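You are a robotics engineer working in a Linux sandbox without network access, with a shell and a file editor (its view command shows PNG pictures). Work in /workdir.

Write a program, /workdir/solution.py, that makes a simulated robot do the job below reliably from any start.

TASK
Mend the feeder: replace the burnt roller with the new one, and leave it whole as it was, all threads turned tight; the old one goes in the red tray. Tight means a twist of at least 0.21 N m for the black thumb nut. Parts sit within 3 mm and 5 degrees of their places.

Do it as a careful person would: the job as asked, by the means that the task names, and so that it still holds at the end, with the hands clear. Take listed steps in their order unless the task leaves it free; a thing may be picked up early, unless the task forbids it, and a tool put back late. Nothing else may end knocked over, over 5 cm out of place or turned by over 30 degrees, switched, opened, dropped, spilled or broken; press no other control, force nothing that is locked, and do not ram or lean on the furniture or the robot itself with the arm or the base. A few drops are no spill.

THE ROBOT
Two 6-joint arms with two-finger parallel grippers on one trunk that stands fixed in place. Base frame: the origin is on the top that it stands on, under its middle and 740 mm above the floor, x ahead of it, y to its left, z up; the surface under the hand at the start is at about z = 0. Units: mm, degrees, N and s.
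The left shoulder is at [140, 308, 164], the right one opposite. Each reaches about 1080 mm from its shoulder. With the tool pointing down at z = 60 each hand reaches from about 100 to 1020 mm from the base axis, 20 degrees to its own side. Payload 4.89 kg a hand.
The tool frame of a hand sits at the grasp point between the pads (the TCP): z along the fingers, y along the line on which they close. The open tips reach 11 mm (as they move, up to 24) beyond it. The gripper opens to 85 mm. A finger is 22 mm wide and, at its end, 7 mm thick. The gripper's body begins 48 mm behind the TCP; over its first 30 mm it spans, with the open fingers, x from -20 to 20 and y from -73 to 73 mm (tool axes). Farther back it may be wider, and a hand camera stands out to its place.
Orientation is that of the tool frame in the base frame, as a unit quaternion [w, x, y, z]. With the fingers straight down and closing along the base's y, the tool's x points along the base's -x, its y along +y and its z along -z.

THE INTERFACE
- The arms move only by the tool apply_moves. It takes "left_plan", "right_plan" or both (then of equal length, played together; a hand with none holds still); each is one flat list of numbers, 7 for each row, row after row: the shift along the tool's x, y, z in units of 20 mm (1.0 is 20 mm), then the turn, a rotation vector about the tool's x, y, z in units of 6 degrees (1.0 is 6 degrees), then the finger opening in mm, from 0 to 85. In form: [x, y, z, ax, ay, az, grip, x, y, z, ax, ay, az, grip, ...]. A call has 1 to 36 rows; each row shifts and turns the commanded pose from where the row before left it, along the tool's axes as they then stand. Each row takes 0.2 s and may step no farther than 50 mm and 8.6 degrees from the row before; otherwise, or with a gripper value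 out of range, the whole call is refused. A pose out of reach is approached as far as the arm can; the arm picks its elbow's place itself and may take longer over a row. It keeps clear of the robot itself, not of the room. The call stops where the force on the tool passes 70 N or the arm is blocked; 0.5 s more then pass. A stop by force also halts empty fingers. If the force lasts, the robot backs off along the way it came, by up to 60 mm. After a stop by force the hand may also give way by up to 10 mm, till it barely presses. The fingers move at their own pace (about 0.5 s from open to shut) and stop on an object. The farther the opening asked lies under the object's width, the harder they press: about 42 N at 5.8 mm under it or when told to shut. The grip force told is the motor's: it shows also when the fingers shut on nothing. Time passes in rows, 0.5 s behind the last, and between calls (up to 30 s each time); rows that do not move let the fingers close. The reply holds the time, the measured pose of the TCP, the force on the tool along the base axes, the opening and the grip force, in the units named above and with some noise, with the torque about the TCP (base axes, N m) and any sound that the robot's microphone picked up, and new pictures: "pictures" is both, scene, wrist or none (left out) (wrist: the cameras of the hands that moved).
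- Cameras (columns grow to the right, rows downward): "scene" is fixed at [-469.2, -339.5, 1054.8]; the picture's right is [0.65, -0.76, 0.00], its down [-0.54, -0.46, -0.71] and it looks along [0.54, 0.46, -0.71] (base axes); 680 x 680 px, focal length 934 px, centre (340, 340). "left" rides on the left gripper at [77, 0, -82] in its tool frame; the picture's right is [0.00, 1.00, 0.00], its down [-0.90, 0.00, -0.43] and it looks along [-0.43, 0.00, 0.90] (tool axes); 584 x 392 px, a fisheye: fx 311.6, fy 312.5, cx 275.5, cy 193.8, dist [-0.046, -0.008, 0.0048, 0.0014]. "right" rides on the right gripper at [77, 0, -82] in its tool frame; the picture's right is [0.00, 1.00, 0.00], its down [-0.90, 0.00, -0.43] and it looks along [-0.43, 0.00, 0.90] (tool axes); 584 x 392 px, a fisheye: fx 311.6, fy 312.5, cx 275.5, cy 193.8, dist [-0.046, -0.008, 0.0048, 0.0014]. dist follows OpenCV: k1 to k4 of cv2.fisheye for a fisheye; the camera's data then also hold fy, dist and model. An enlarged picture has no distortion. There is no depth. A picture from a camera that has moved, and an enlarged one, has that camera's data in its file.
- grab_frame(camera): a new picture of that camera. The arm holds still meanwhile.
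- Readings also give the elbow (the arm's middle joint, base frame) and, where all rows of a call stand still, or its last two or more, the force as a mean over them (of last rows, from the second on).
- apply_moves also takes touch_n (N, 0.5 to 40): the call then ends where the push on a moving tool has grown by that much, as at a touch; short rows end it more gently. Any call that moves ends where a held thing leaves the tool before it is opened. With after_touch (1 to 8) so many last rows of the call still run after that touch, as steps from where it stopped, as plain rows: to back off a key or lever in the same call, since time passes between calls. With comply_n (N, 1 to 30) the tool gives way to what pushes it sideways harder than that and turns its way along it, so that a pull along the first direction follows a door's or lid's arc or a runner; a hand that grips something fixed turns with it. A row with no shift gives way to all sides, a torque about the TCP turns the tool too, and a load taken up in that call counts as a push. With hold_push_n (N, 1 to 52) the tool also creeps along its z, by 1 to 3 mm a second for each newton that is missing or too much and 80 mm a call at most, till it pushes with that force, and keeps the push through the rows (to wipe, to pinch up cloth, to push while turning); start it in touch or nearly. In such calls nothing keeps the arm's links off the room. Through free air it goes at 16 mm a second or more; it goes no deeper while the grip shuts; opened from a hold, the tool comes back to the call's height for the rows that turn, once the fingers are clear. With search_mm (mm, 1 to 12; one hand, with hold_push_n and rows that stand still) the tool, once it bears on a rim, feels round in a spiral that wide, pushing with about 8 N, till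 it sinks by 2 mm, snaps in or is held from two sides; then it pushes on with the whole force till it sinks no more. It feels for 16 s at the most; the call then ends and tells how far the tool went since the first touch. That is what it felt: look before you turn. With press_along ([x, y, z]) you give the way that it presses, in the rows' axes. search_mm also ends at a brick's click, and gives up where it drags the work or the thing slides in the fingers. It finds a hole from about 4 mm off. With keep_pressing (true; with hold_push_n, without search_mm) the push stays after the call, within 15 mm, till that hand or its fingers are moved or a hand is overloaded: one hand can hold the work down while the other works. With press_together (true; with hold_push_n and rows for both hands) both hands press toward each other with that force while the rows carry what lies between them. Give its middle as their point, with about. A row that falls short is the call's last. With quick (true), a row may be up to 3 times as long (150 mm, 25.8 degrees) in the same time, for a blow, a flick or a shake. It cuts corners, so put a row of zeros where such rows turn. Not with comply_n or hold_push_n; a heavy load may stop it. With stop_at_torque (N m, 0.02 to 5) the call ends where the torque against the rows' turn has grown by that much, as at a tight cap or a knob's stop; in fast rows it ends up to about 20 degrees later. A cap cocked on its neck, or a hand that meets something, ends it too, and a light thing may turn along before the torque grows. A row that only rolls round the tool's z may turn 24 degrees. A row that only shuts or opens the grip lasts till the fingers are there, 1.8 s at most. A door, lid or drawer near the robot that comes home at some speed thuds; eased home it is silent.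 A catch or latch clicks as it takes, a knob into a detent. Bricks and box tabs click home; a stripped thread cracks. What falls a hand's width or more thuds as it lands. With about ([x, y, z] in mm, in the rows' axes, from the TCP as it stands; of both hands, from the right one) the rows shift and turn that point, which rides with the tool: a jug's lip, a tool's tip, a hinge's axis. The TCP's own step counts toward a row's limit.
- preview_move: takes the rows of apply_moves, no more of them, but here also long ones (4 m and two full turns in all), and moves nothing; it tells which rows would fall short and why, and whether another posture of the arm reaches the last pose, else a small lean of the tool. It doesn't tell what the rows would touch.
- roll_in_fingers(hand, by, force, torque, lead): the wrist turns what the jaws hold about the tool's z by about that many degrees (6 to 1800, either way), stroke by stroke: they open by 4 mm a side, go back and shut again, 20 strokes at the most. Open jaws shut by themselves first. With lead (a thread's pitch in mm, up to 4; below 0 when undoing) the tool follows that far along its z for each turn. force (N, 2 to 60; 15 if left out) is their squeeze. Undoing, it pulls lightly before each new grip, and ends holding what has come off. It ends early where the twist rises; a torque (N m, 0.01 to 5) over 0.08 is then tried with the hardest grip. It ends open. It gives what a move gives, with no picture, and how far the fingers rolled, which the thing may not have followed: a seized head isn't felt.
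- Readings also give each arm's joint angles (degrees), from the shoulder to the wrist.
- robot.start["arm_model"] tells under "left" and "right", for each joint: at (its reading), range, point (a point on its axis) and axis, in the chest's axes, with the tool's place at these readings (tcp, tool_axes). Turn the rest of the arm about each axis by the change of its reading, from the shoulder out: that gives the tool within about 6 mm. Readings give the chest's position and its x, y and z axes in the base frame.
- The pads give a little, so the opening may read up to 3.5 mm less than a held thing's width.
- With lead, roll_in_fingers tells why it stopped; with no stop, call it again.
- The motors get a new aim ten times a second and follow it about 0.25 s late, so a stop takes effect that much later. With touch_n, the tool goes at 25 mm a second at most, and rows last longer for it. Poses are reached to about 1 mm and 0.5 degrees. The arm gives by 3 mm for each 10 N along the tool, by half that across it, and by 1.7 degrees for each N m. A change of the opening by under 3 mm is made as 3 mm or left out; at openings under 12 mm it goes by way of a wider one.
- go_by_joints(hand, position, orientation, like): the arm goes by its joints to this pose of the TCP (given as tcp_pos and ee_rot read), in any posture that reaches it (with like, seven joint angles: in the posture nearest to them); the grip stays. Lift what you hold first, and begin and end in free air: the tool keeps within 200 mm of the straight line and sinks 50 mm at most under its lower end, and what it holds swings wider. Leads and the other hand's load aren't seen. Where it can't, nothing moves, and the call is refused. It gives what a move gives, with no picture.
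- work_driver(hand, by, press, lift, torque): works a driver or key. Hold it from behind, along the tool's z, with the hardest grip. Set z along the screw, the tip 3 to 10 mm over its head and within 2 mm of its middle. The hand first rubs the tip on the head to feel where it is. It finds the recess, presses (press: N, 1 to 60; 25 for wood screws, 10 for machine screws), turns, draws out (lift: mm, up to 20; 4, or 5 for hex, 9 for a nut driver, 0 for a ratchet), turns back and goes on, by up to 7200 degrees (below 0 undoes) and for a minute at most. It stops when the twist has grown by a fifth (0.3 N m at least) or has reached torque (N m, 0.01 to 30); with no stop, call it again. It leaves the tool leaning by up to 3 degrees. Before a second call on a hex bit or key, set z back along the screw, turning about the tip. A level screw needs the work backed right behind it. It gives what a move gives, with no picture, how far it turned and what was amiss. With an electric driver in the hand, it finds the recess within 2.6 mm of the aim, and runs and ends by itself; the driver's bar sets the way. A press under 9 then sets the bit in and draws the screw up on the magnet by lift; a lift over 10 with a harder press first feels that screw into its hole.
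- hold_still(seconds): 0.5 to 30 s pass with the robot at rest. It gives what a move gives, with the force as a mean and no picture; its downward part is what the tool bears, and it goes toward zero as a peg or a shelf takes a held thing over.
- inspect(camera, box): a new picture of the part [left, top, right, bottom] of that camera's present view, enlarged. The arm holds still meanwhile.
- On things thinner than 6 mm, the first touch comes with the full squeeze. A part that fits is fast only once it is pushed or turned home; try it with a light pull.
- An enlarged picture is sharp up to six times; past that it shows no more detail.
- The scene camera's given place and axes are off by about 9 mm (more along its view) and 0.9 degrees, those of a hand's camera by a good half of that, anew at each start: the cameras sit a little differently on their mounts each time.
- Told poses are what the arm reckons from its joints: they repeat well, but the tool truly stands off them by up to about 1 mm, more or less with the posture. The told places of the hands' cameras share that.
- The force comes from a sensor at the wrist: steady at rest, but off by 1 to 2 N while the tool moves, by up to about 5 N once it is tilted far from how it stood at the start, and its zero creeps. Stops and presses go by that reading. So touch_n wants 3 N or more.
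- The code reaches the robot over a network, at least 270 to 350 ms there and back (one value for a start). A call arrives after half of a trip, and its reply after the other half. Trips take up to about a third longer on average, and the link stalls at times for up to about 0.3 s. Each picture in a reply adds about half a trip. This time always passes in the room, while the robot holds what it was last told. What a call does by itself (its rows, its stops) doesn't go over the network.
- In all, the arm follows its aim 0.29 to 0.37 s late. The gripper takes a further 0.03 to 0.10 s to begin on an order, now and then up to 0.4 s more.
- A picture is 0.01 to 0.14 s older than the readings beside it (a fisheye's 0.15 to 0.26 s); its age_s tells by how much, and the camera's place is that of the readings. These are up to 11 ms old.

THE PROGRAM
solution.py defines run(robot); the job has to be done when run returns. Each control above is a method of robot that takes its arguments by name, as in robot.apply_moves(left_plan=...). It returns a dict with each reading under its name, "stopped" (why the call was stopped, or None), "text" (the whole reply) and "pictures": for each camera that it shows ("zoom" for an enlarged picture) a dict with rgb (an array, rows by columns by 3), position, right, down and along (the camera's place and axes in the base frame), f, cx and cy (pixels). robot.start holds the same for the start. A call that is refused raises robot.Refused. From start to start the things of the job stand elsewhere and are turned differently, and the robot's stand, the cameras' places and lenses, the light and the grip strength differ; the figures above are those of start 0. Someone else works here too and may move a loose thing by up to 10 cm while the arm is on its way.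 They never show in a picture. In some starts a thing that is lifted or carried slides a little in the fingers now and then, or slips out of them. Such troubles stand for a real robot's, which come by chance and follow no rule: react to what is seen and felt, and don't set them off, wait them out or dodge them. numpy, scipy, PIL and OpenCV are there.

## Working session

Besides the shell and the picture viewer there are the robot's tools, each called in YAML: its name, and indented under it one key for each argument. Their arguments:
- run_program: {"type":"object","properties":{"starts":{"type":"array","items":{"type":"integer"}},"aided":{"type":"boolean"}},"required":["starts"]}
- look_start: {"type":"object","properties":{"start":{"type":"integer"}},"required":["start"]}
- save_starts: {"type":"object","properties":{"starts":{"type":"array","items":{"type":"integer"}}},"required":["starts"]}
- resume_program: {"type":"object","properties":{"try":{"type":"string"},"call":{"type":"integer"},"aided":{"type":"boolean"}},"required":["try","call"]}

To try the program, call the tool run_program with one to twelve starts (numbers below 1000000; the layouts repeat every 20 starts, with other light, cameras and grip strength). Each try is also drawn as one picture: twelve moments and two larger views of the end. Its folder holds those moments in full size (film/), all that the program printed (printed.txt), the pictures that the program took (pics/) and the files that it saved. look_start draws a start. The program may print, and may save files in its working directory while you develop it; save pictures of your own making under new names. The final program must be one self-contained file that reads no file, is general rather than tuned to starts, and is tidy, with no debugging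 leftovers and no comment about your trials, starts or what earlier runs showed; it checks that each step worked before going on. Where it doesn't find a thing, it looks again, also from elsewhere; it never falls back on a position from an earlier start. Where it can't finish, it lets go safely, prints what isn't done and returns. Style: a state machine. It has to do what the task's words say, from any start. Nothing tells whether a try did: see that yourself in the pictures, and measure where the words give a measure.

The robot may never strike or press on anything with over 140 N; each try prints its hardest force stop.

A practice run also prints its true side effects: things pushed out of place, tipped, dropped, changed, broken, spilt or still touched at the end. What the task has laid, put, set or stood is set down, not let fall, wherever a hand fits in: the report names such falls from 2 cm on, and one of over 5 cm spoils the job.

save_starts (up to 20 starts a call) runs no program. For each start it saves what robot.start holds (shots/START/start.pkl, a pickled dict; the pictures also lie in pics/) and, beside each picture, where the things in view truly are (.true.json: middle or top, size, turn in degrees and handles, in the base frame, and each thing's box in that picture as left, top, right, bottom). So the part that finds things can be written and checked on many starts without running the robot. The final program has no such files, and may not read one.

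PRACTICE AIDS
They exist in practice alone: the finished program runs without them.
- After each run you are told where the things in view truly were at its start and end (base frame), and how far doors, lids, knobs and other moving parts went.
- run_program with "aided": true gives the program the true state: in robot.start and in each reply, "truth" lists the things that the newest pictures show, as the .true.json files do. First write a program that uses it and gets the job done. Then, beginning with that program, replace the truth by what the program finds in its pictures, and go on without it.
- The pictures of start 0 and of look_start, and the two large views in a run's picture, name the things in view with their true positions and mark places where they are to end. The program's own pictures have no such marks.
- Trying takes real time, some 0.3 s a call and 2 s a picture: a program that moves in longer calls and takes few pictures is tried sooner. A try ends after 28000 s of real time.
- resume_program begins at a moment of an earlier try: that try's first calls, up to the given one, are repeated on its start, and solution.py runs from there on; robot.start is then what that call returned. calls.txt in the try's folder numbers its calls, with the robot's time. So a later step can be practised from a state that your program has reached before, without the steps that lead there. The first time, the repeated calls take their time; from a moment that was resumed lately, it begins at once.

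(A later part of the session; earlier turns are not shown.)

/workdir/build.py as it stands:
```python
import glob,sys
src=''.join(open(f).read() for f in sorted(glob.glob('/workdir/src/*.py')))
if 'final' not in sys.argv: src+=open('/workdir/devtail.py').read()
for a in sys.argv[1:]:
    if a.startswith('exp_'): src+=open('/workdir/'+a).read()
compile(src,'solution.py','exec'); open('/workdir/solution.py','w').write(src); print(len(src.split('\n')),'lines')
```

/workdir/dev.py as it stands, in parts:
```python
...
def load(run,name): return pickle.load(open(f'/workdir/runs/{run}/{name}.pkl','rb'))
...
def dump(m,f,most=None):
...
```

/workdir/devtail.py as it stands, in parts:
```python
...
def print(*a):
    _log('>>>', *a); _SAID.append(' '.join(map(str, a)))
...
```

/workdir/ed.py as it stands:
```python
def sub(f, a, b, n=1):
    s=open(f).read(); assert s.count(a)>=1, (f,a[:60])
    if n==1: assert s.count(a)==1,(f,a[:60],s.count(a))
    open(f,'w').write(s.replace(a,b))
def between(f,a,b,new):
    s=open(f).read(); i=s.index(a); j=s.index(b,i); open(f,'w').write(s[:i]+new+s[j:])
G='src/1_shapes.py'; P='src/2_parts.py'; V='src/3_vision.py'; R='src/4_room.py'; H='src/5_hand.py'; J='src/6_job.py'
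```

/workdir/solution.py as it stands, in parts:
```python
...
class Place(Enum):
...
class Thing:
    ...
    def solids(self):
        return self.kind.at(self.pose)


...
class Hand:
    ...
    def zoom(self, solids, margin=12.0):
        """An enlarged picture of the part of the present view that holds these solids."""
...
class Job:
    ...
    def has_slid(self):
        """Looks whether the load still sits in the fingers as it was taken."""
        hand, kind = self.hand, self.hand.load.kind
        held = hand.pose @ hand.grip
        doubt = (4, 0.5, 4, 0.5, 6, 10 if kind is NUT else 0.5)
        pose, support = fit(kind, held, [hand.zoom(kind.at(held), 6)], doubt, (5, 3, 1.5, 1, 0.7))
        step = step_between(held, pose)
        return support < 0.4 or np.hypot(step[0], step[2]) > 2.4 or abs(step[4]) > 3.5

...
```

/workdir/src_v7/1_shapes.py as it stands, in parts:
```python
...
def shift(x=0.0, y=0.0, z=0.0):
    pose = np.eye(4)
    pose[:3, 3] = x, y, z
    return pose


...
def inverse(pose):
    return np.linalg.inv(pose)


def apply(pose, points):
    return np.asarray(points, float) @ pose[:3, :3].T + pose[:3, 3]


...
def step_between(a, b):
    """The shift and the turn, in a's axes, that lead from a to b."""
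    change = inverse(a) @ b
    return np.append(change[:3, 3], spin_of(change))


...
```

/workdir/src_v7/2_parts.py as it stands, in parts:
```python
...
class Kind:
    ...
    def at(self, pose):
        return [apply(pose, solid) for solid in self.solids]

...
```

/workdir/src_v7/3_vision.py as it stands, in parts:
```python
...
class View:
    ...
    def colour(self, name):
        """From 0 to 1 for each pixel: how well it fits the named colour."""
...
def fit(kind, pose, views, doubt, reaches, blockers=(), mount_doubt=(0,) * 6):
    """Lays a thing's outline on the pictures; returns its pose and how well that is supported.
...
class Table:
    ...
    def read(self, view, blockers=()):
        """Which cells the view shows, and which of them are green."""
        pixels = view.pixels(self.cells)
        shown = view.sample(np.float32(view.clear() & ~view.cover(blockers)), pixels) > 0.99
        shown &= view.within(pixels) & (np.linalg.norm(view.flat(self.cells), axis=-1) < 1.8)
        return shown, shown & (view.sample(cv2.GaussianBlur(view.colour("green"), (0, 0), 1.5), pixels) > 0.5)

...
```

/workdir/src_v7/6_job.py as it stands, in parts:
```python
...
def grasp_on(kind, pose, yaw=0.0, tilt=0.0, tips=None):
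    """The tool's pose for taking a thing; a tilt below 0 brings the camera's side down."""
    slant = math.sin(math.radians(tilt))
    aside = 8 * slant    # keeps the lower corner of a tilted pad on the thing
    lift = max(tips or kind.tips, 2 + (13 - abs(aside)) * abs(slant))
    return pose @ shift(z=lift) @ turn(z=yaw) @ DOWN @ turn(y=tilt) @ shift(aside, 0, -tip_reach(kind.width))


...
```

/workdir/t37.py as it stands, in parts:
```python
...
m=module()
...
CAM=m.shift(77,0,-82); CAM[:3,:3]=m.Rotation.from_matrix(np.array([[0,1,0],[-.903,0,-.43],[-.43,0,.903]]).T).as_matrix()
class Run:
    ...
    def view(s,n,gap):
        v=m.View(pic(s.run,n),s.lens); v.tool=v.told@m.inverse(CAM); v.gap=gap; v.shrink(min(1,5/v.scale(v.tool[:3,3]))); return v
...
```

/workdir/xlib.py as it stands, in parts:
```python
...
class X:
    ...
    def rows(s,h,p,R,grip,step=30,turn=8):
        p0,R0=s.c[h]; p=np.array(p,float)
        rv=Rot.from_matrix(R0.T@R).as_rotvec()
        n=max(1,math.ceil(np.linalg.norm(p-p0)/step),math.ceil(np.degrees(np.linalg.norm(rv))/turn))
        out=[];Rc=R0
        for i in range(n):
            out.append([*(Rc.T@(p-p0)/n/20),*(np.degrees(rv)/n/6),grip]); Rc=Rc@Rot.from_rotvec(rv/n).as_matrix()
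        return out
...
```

View /workdir/v/a.png

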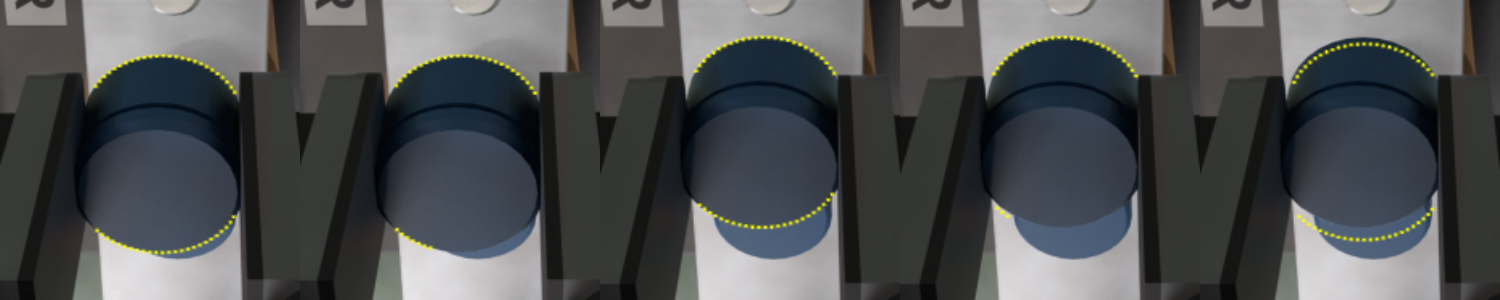

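```bash
cd /workdir; cat > t38.py <<'EOF'
from t37 import *
# every picture taken with a load hanging over its home, in the final-build runs
T=[]; rows=[]
for run in sorted(glob.glob('runs/0[23][246]_start*')):
    run=run[5:]
    if run[:3] not in('024','026','032'): continue
    R=Run(run)
    if not R.ok: print(run,'no calib'); continue
    for n in R.zooms[4:]:
        d=json.load(open(f'runs/{run}/pics/{n}.json')); A=np.array([d[k] for k in('right','down','along')]).T; told=m.shift(*d['position']); told[:3,:3]=m.Rotation.from_matrix(A).as_matrix()
        tool=told@m.inverse(CAM); u,v_,z=m.apply(m.inverse(R.F),tool[:3,3])
        if abs(abs(u)-22.25)<3 and abs(v_)<3 and abs(z-155.5)<3:
            v=R.view(n,22); c=np.array([v.height//3,v.height*2//3]); mid=lambda nm:v.colour(nm)[c[0]//2:c[1],c[0]:c[1]].mean()
            kind=m.CAP if mid('blue')>mid('brass') else m.COLLAR; v.gap=kind.width-.5
            held=v.tool@m.inverse(m.grasp_on(kind,np.eye(4))); tw=R.F@m.shift(-u,0,88 if kind is m.CAP else 66); out=[]
            for B in ([],kind.at(tw)):
                p,s=m.fit(kind,held,[v],(4,.5,4,.5,6,.5),(5,3,1.5,1,.7),B); st=m.step_between(held,p); out.append((s,*st[[0,2,4]]))
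            rows.append((run,n,kind.name,out))
pickle.dump(rows,open('/tmp/rows.pkl','wb'))
bad=lambda o:o[0]<.4 or np.hypot(o[1],o[2])>2.4 or abs(o[3])>3.5
for k in('cap','collar'):
    S=[r for r in rows if r[2]==k]; print(k,len(S),'flagged plain',sum(bad(r[3][0]) for r in S),'masked',sum(bad(r[3][1]) for r in S),'rms',np.round([np.sqrt(np.mean([np.square(r[3][i][1:]) for r in S],0)) for i in(0,1)],2).tolist(),'min support',[round(min(r[3][i][0] for r in S),2) for i in(0,1)])
for r in rows:
    if bad(r[3][0]) or bad(r[3][1]): print(r[0],r[1],r[2],np.round(r[3],1).tolist())
EOF
time python3 t38.py
```

```text
cap 77 flagged plain 7 masked 3 rms [[0.73, 1.43, 0.97], [0.74, 1.26, 0.74]] min support [0.1, 0.08]
collar 105 flagged plain 70 masked 69 rms [[1.58, 1.19, 0.46], [1.57, 1.17, 0.42]] min support [0.0, 0.0]
024_start500 213_zoom collar [[0.0, 0.0, 0.0, -0.0], [0.0, 0.0, 0.0, -0.0]]
024_start500 263_zoom collar [[0.3, -1.4, 0.8, -0.1], [0.0, 0.0, 0.0, 0.0]]
024_start501 207_zoom collar [[0.2, 1.5, -0.7, 0.1], [0.2, 1.5, -0.7, 0.1]]
024_start501 240_zoom collar [[0.1, 1.0, -0.5, 0.1], [0.1, 1.0, -0.5, 0.1]]
024_start503 215_zoom collar [[0.3, 0.4, -0.5, 0.3], [0.3, 0.4, -0.5, 0.3]]
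024_start503 251_zoom collar [[0.3, -2.9, 1.8, -1.2], [0.0, -3.1, 1.9, -0.9]]
024_start505 213_zoom collar [[0.0, 0.0, -0.0, -0.0], [0.0, 0.0, -0.0, -0.0]]
024_start505 268_zoom collar [[0.0, -3.4, 2.0, -0.8], [0.0, -3.4, 2.0, -0.8]]
024_start506 219_zoom collar [[0.0, 0.0, 0.0, -0.0], [0.0, 0.0, 0.0, -0.0]]
024_start506 255_zoom collar [[0.0, -2.2, 1.4, -0.6], [0.0, -2.2, 1.4, -0.6]]
024_start508 213_zoom collar [[0.0, 0.0, 0.0, 0.0], [0.0, 0.0, 0.0, 0.0]]
024_start508 246_zoom collar [[0.0, 2.0, -1.1, 0.5], [0.0, 2.0, -1.1, 0.5]]
024_start509 214_zoom collar [[0.0, -0.0, 0.0, 0.0], [0.0, -0.0, 0.0, 0.0]]
024_start509 267_zoom collar [[0.0, -3.3, 2.0, -0.8], [0.0, -3.3, 2.0, -0.8]]
024_start509 280_zoom collar [[0.9, -1.2, 2.2, 0.4], [0.9, -1.2, 2.2, 0.4]]
024_start511 207_zoom collar [[0.0, 0.0, 0.0, 0.0], [0.0, 0.0, 0.0, 0.0]]
024_start511 269_zoom collar [[0.0, -2.9, 1.9, -0.9], [0.0, -2.9, 1.9, -0.8]]
024_start512 214_zoom collar [[0.0, 0.0, -0.0, -0.0], [0.0, 0.0, -0.0, -0.0]]
024_start512 248_zoom collar [[0.3, -3.3, 2.0, -0.9], [0.0, -3.6, 2.0, -0.6]]
024_start517 214_zoom collar [[0.0, -0.0, 0.0, -0.0], [0.0, -0.0, 0.0, -0.0]]
024_start517 276_zoom collar [[0.1, -3.2, 2.0, -1.0], [0.0, -3.3, 2.0, -0.9]]
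024_start518 213_zoom collar [[0.0, 0.0, 0.0, 0.0], [0.0, 0.0, 0.0, 0.0]]
024_start518 351_zoom collar [[0.4, -1.6, 0.9, -0.1], [0.0, -2.1, 1.2, -0.4]]
024_start519 207_zoom collar [[0.0, 0.0, 0.0, 0.0], [0.0, 0.0, 0.0, 0.0]]
024_start519 240_zoom collar [[0.0, 2.3, -1.4, 0.6], [0.0, 2.3, -1.4, 0.6]]
026_start602 214_zoom collar [[0.0, 0.0, 0.0, -0.0], [0.0, 0.0, 0.0, -0.0]]
026_start602 248_zoom collar [[0.0, -3.3, 2.0, -0.8], [0.0, -3.3, 2.0, -0.8]]
026_start604 207_zoom collar [[0.0, 0.0, 0.0, 0.0], [0.0, 0.0, 0.0, 0.0]]
026_start604 261_zoom collar [[0.1, 1.2, -0.8, 0.4], [0.1, 1.2, -0.8, 0.4]]
026_start607 214_zoom collar [[0.1, 2.0, -1.1, 0.5], [0.1, 2.0, -1.1, 0.5]]
026_start607 272_zoom collar [[0.1, 1.8, -1.0, 0.4], [0.1, 1.8, -1.0, 0.4]]
026_start608 213_zoom collar [[0.0, 0.0, 0.0, -0.0], [0.0, 0.0, 0.0, -0.0]]
026_start608 249_zoom collar [[0.0, -2.4, 1.5, -0.6], [0.0, -2.4, 1.5, -0.6]]
026_start608 302_zoom cap [[0.9, 0.5, -3.4, -1.0], [0.9, 1.0, -2.2, 0.9]]
026_start610 207_zoom collar [[0.0, 0.0, 0.0, 0.0], [0.0, 0.0, 0.0, 0.0]]
026_start610 243_zoom collar [[0.2, -0.8, 0.5, -0.4], [0.0, -1.3, 0.8, -0.4]]
026_start613 206_zoom collar [[0.0, 0.0, 0.0, 0.0], [0.0, 0.0, 0.0, 0.0]]
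026_start613 239_zoom collar [[0.4, -1.4, 0.8, -0.1], [0.0, -1.5, 0.9, -0.3]]
026_start614 213_zoom collar [[0.0, -0.0, 0.0, 0.0], [0.0, -0.0, 0.0, 0.0]]
026_start614 247_zoom collar [[0.2, -1.7, 1.0, -0.3], [0.2, -1.7, 1.0, -0.3]]
026_start615 207_zoom collar [[0.0, 0.0, 0.0, -0.0], [0.0, 0.0, 0.0, -0.0]]
026_start615 240_zoom collar [[0.3, -2.2, 1.4, -0.6], [0.3, -2.2, 1.4, -0.6]]
026_start616 207_zoom collar [[0.0, 0.0, -0.0, 0.0], [0.0, 0.0, -0.0, 0.0]]
026_start616 241_zoom collar [[0.2, 2.5, -1.7, 0.8], [0.2, 2.5, -1.7, 0.8]]
026_start618 214_zoom collar [[0.0, 0.0, 0.0, -0.0], [0.0, 0.0, 0.0, -0.0]]
026_start618 307_zoom collar [[0.2, 1.7, -0.9, 0.2], [0.2, 1.7, -0.9, 0.2]]
026_start619 208_zoom collar [[0.0, 1.1, -0.6, 0.3], [0.0, 1.1, -0.6, 0.3]]
026_start619 269_zoom collar [[0.0, 1.7, -0.9, 0.4], [0.0, 1.7, -0.9, 0.4]]
026_start619 400_zoom cap [[0.1, 0.9, -0.7, 0.2], [0.1, 1.6, -0.8, 0.3]]
032_start800 214_zoom collar [[0.2, 1.7, -1.0, 0.6], [0.2, 1.7, -1.0, 0.6]]
032_start800 265_zoom collar [[0.1, 1.8, -1.0, 0.5], [0.1, 1.8, -1.0, 0.5]]
032_start801 207_zoom collar [[0.1, 2.2, -1.2, 0.5], [0.1, 2.2, -1.2, 0.5]]
032_start801 241_zoom collar [[0.2, 1.3, -0.7, 0.4], [0.2, 1.3, -0.7, 0.4]]
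032_start801 290_zoom cap [[0.9, 0.9, 2.2, -0.4], [0.9, 0.0, 0.9, 0.8]]
032_start803 214_zoom collar [[0.0, -0.0, 0.0, -0.0], [0.0, -0.0, 0.0, -0.0]]
032_start803 247_zoom collar [[0.2, -2.6, 1.6, -0.6], [0.0, -2.8, 1.6, -0.5]]
032_start805 221_zoom collar [[0.0, 0.0, 0.0, 0.0], [0.0, 0.0, 0.0, 0.0]]
032_start805 302_zoom collar [[0.3, -3.4, 2.1, -0.8], [0.0, -3.6, 2.0, -0.7]]
032_start806 206_zoom collar [[0.0, 0.0, 0.0, -0.0], [0.0, 0.0, 0.0, -0.0]]
032_start806 287_zoom collar [[0.4, -2.9, 1.8, -0.5], [0.0, -3.1, 1.7, -0.5]]
032_start809 214_zoom collar [[0.0, 1.2, -0.6, 0.3], [0.0, 1.2, -0.6, 0.3]]
032_start809 265_zoom collar [[0.0, 1.5, -0.8, 0.3], [0.0, 1.5, -0.8, 0.3]]
032_start809 277_zoom collar [[0.9, 3.5, 1.7, 1.0], [0.9, 3.5, 1.7, 1.0]]
032_start809 337_zoom cap [[0.9, 0.6, 2.5, -0.9], [0.9, 0.5, 2.5, -0.3]]
032_start811 220_zoom collar [[0.0, -0.3, 0.0, -0.0], [0.0, -0.3, 0.0, -0.0]]
032_start811 272_zoom collar [[0.1, -3.9, 2.4, -1.2], [0.4, 0.1, -0.2, 0.1]]
032_start812 226_zoom collar [[0.0, -0.0, 0.0, 0.0], [0.0, -0.0, 0.0, 0.0]]
032_start812 261_zoom collar [[0.0, -3.7, 2.1, -0.9], [0.0, -3.7, 2.1, -0.9]]
032_start814 213_zoom collar [[0.0, 0.0, 0.0, 0.0], [0.0, 0.0, 0.0, 0.0]]
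032_start814 246_zoom collar [[0.3, -2.8, 1.7, -0.6], [0.0, -3.0, 1.7, -0.6]]
032_start817 213_zoom collar [[0.0, 0.0, 0.0, -0.0], [0.0, 0.0, 0.0, -0.0]]
032_start817 258_zoom collar [[0.3, -2.8, 1.7, -0.9], [0.0, -3.0, 1.7, -0.7]]
032_start818 319_zoom collar [[0.0, -3.8, 2.1, -0.9], [0.0, -3.8, 2.1, -0.9]]
032_start819 215_zoom collar [[0.0, -0.0, 0.0, 0.0], [0.0, -0.0, 0.0, 0.0]]
032_start819 340_zoom cap [[0.8, 0.7, 3.3, 0.8], [0.9, -0.8, 0.7, -0.9]]
032_start819 382_zoom cap [[0.8, 0.8, 3.8, 0.3], [0.9, -1.1, 0.7, -0.9]]
032_start819 424_zoom cap [[0.9, -0.9, -3.3, -1.8], [0.9, 0.3, -1.0, 0.6]]
real	1m2.321s
user	1m0.722s
sys	0m1.634s
```

```bash
cd /workdir; python3 - <<'EOF'
import glob,re,numpy as np
free=[];run=[];gf=[];peak=[]
for f in sorted(glob.glob('runs/0[12]*/log.txt')):
    L=open(f).read().split('\n'); fr=[];rn=[];g=[];pk=[]
    for l in L:
        r=re.match(r'\d+ t\d+ (\S+) \w\d+ \[.*?\] y\S+ l(\S+) F \[.*?\] T \[(.*?)\] g (\S+) (\S+)',l)
        if not r or float(r[2])>2: continue
        tz=float(r[3].split(',')[2])
        if r[1].startswith(('go_above_nut','mount','reach_for','park')): fr.append(tz)
        if r[1]=='tighten' and 'stopped' not in l and tz<.1: rn.append(tz)
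        if r[1].startswith('close_on') and 27<float(r[4])<31: g.append(float(r[5]))
        if r[1].startswith('turn_tight'): pk.append(tz)
    if len(rn)>6 and len(fr)>8: free.append(np.std(fr)); run.append((np.mean(rn)-np.mean(fr[-6:]),np.std(rn))); gf.append(np.mean(g)); peak.append(max(pk,default=0))
print(len(free),'sd of free twist',np.round(np.percentile(free,[10,50,90,100]),3)); print('running mean',np.round(np.percentile([r[0] for r in run],[0,50,100]),3),'sd',np.round(np.median([r[1] for r in run]),3))
print('grip',np.round(np.percentile(gf,[0,10,50,100]),1)); o=np.argsort(gf)[:6]; print([(round(gf[i]),peak[i]) for i in o])
EOF
grep -h "turn_tight\|^[0-9]* t[0-9]* tighten.*stopped" runs/021_start3*/log.txt | awk '{for(i=1;i<=NF;i++) if($i=="T") printf "%s%s ", ($3=="tighten"?"| ":""), $(i+3)} END{print ""}' | tr -d ']'; grep -hE "T \[" runs/025_*/log.txt | tail -32 | awk '{for(i=1;i<=NF;i++) if($i=="T") printf "%s/%s ", $(i+3), $(i+6)} END{print ""}' | tr -d ']'
```

```text
30 sd of free twist [0.01  0.013 0.015 0.018]
running mean [0.013 0.028 0.037] sd 0.012
grip [32.7 34.7 40.3 45.8]
[(33, 0.35), (33, 0.4), (34, 0.48), (35, 0.34), (35, 0.38), (37, 0.41)]
| -0.09 0.19 0.2 0.24 0.24 0.06 0.45 | -0.08 0.15 0.09 0.21 0.32 | -0.09 0.17 0.22 0.29 0.25 0.24 0.26 0.45 | -0.05 0.14 0.14 0.25 0.17 0.24 0.34 | 0.0 0.14 0.19 0.13 0.28 0.35 | -0.1 0.2 0.13 0.23 0.18 0.17 0.49 
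0.01/0.0 -0.02/0.1 -0.01/0.1 0.0/0.0 -0.01/0.1 -0.07/45.7 0.1/46.1 0.15/45.5 0.06/46.0 0.17/45.8 0.21/46.2 0.2/45.6 0.24/45.7 0.36/45.9 0.32/46.4 0.4/46.0 0.4/46.1 0.55/45.5 0.57/46.1 0.33/46.4 0.41/45.9 0.31/46.3 0.23/45.9 0.1/45.8 0.2/46.1 0.45/45.7 0.6/45.5 0.46/45.1 0.43/46.2 0.29/45.4 -0.01/0.1 -0.02/0.1 
```

```bash
cd /workdir; cat > /tmp/e.py <<'EOF'
import sys; sys.path.insert(0,'/workdir')
from ed import *
sub(J, '''        pose, support = fit(kind, held, [hand.zoom(kind.at(held), 6)], doubt, (5, 3, 1.5, 1, 0.7))
''', '''        twins = [solid for thing in self.things if thing.kind is kind and thing.place is Place.FEEDER
                 for solid in thing.solids()]
        pose, support = fit(kind, held, [hand.zoom(kind.at(held), 6)], doubt, (5, 3, 1.5, 1, 0.7), twins)
''')
EOF
python3 /tmp/e.py; python3 build.py final; diff keep_final_v4.py solution.py; awk 'length>120' solution.py | wc -l; grep -n -i -E "open\(|pickle|truth|aided|start [0-9]|run [0-9]|debug|trial[^\[,)]|TODO" solution.py | head; cp solution.py keep_final_v5.py; cp -r src src_v8
python3 - <<'EOF'
from PIL import Image, ImageDraw
import glob
fs=sorted(glob.glob('/workdir/runs/032_start*/film.png')); im=Image.new('RGB',(1520,3*300))
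for i,f in enumerate(fs):
    t=Image.open(f).convert('RGB').crop((120,600,520,1000)).resize((380,380)).crop((0,60,380,360)); ImageDraw.Draw(t).text((4,4),f.split('/')[-2][-3:],fill=(255,0,0)); im.paste(t,(i%4*380,i//4*300))
im.save('/workdir/v/a.png')
EOF
```

```text
1869 lines
1596c1596,1598
<         pose, support = fit(kind, held, [hand.zoom(kind.at(held), 6)], doubt, (5, 3, 1.5, 1, 0.7))
---
>         twins = [solid for thing in self.things if thing.kind is kind and thing.place is Place.FEEDER
>                  for solid in thing.solids()]
>         pose, support = fit(kind, held, [hand.zoom(kind.at(held), 6)], doubt, (5, 3, 1.5, 1, 0.7), twins)
0
```

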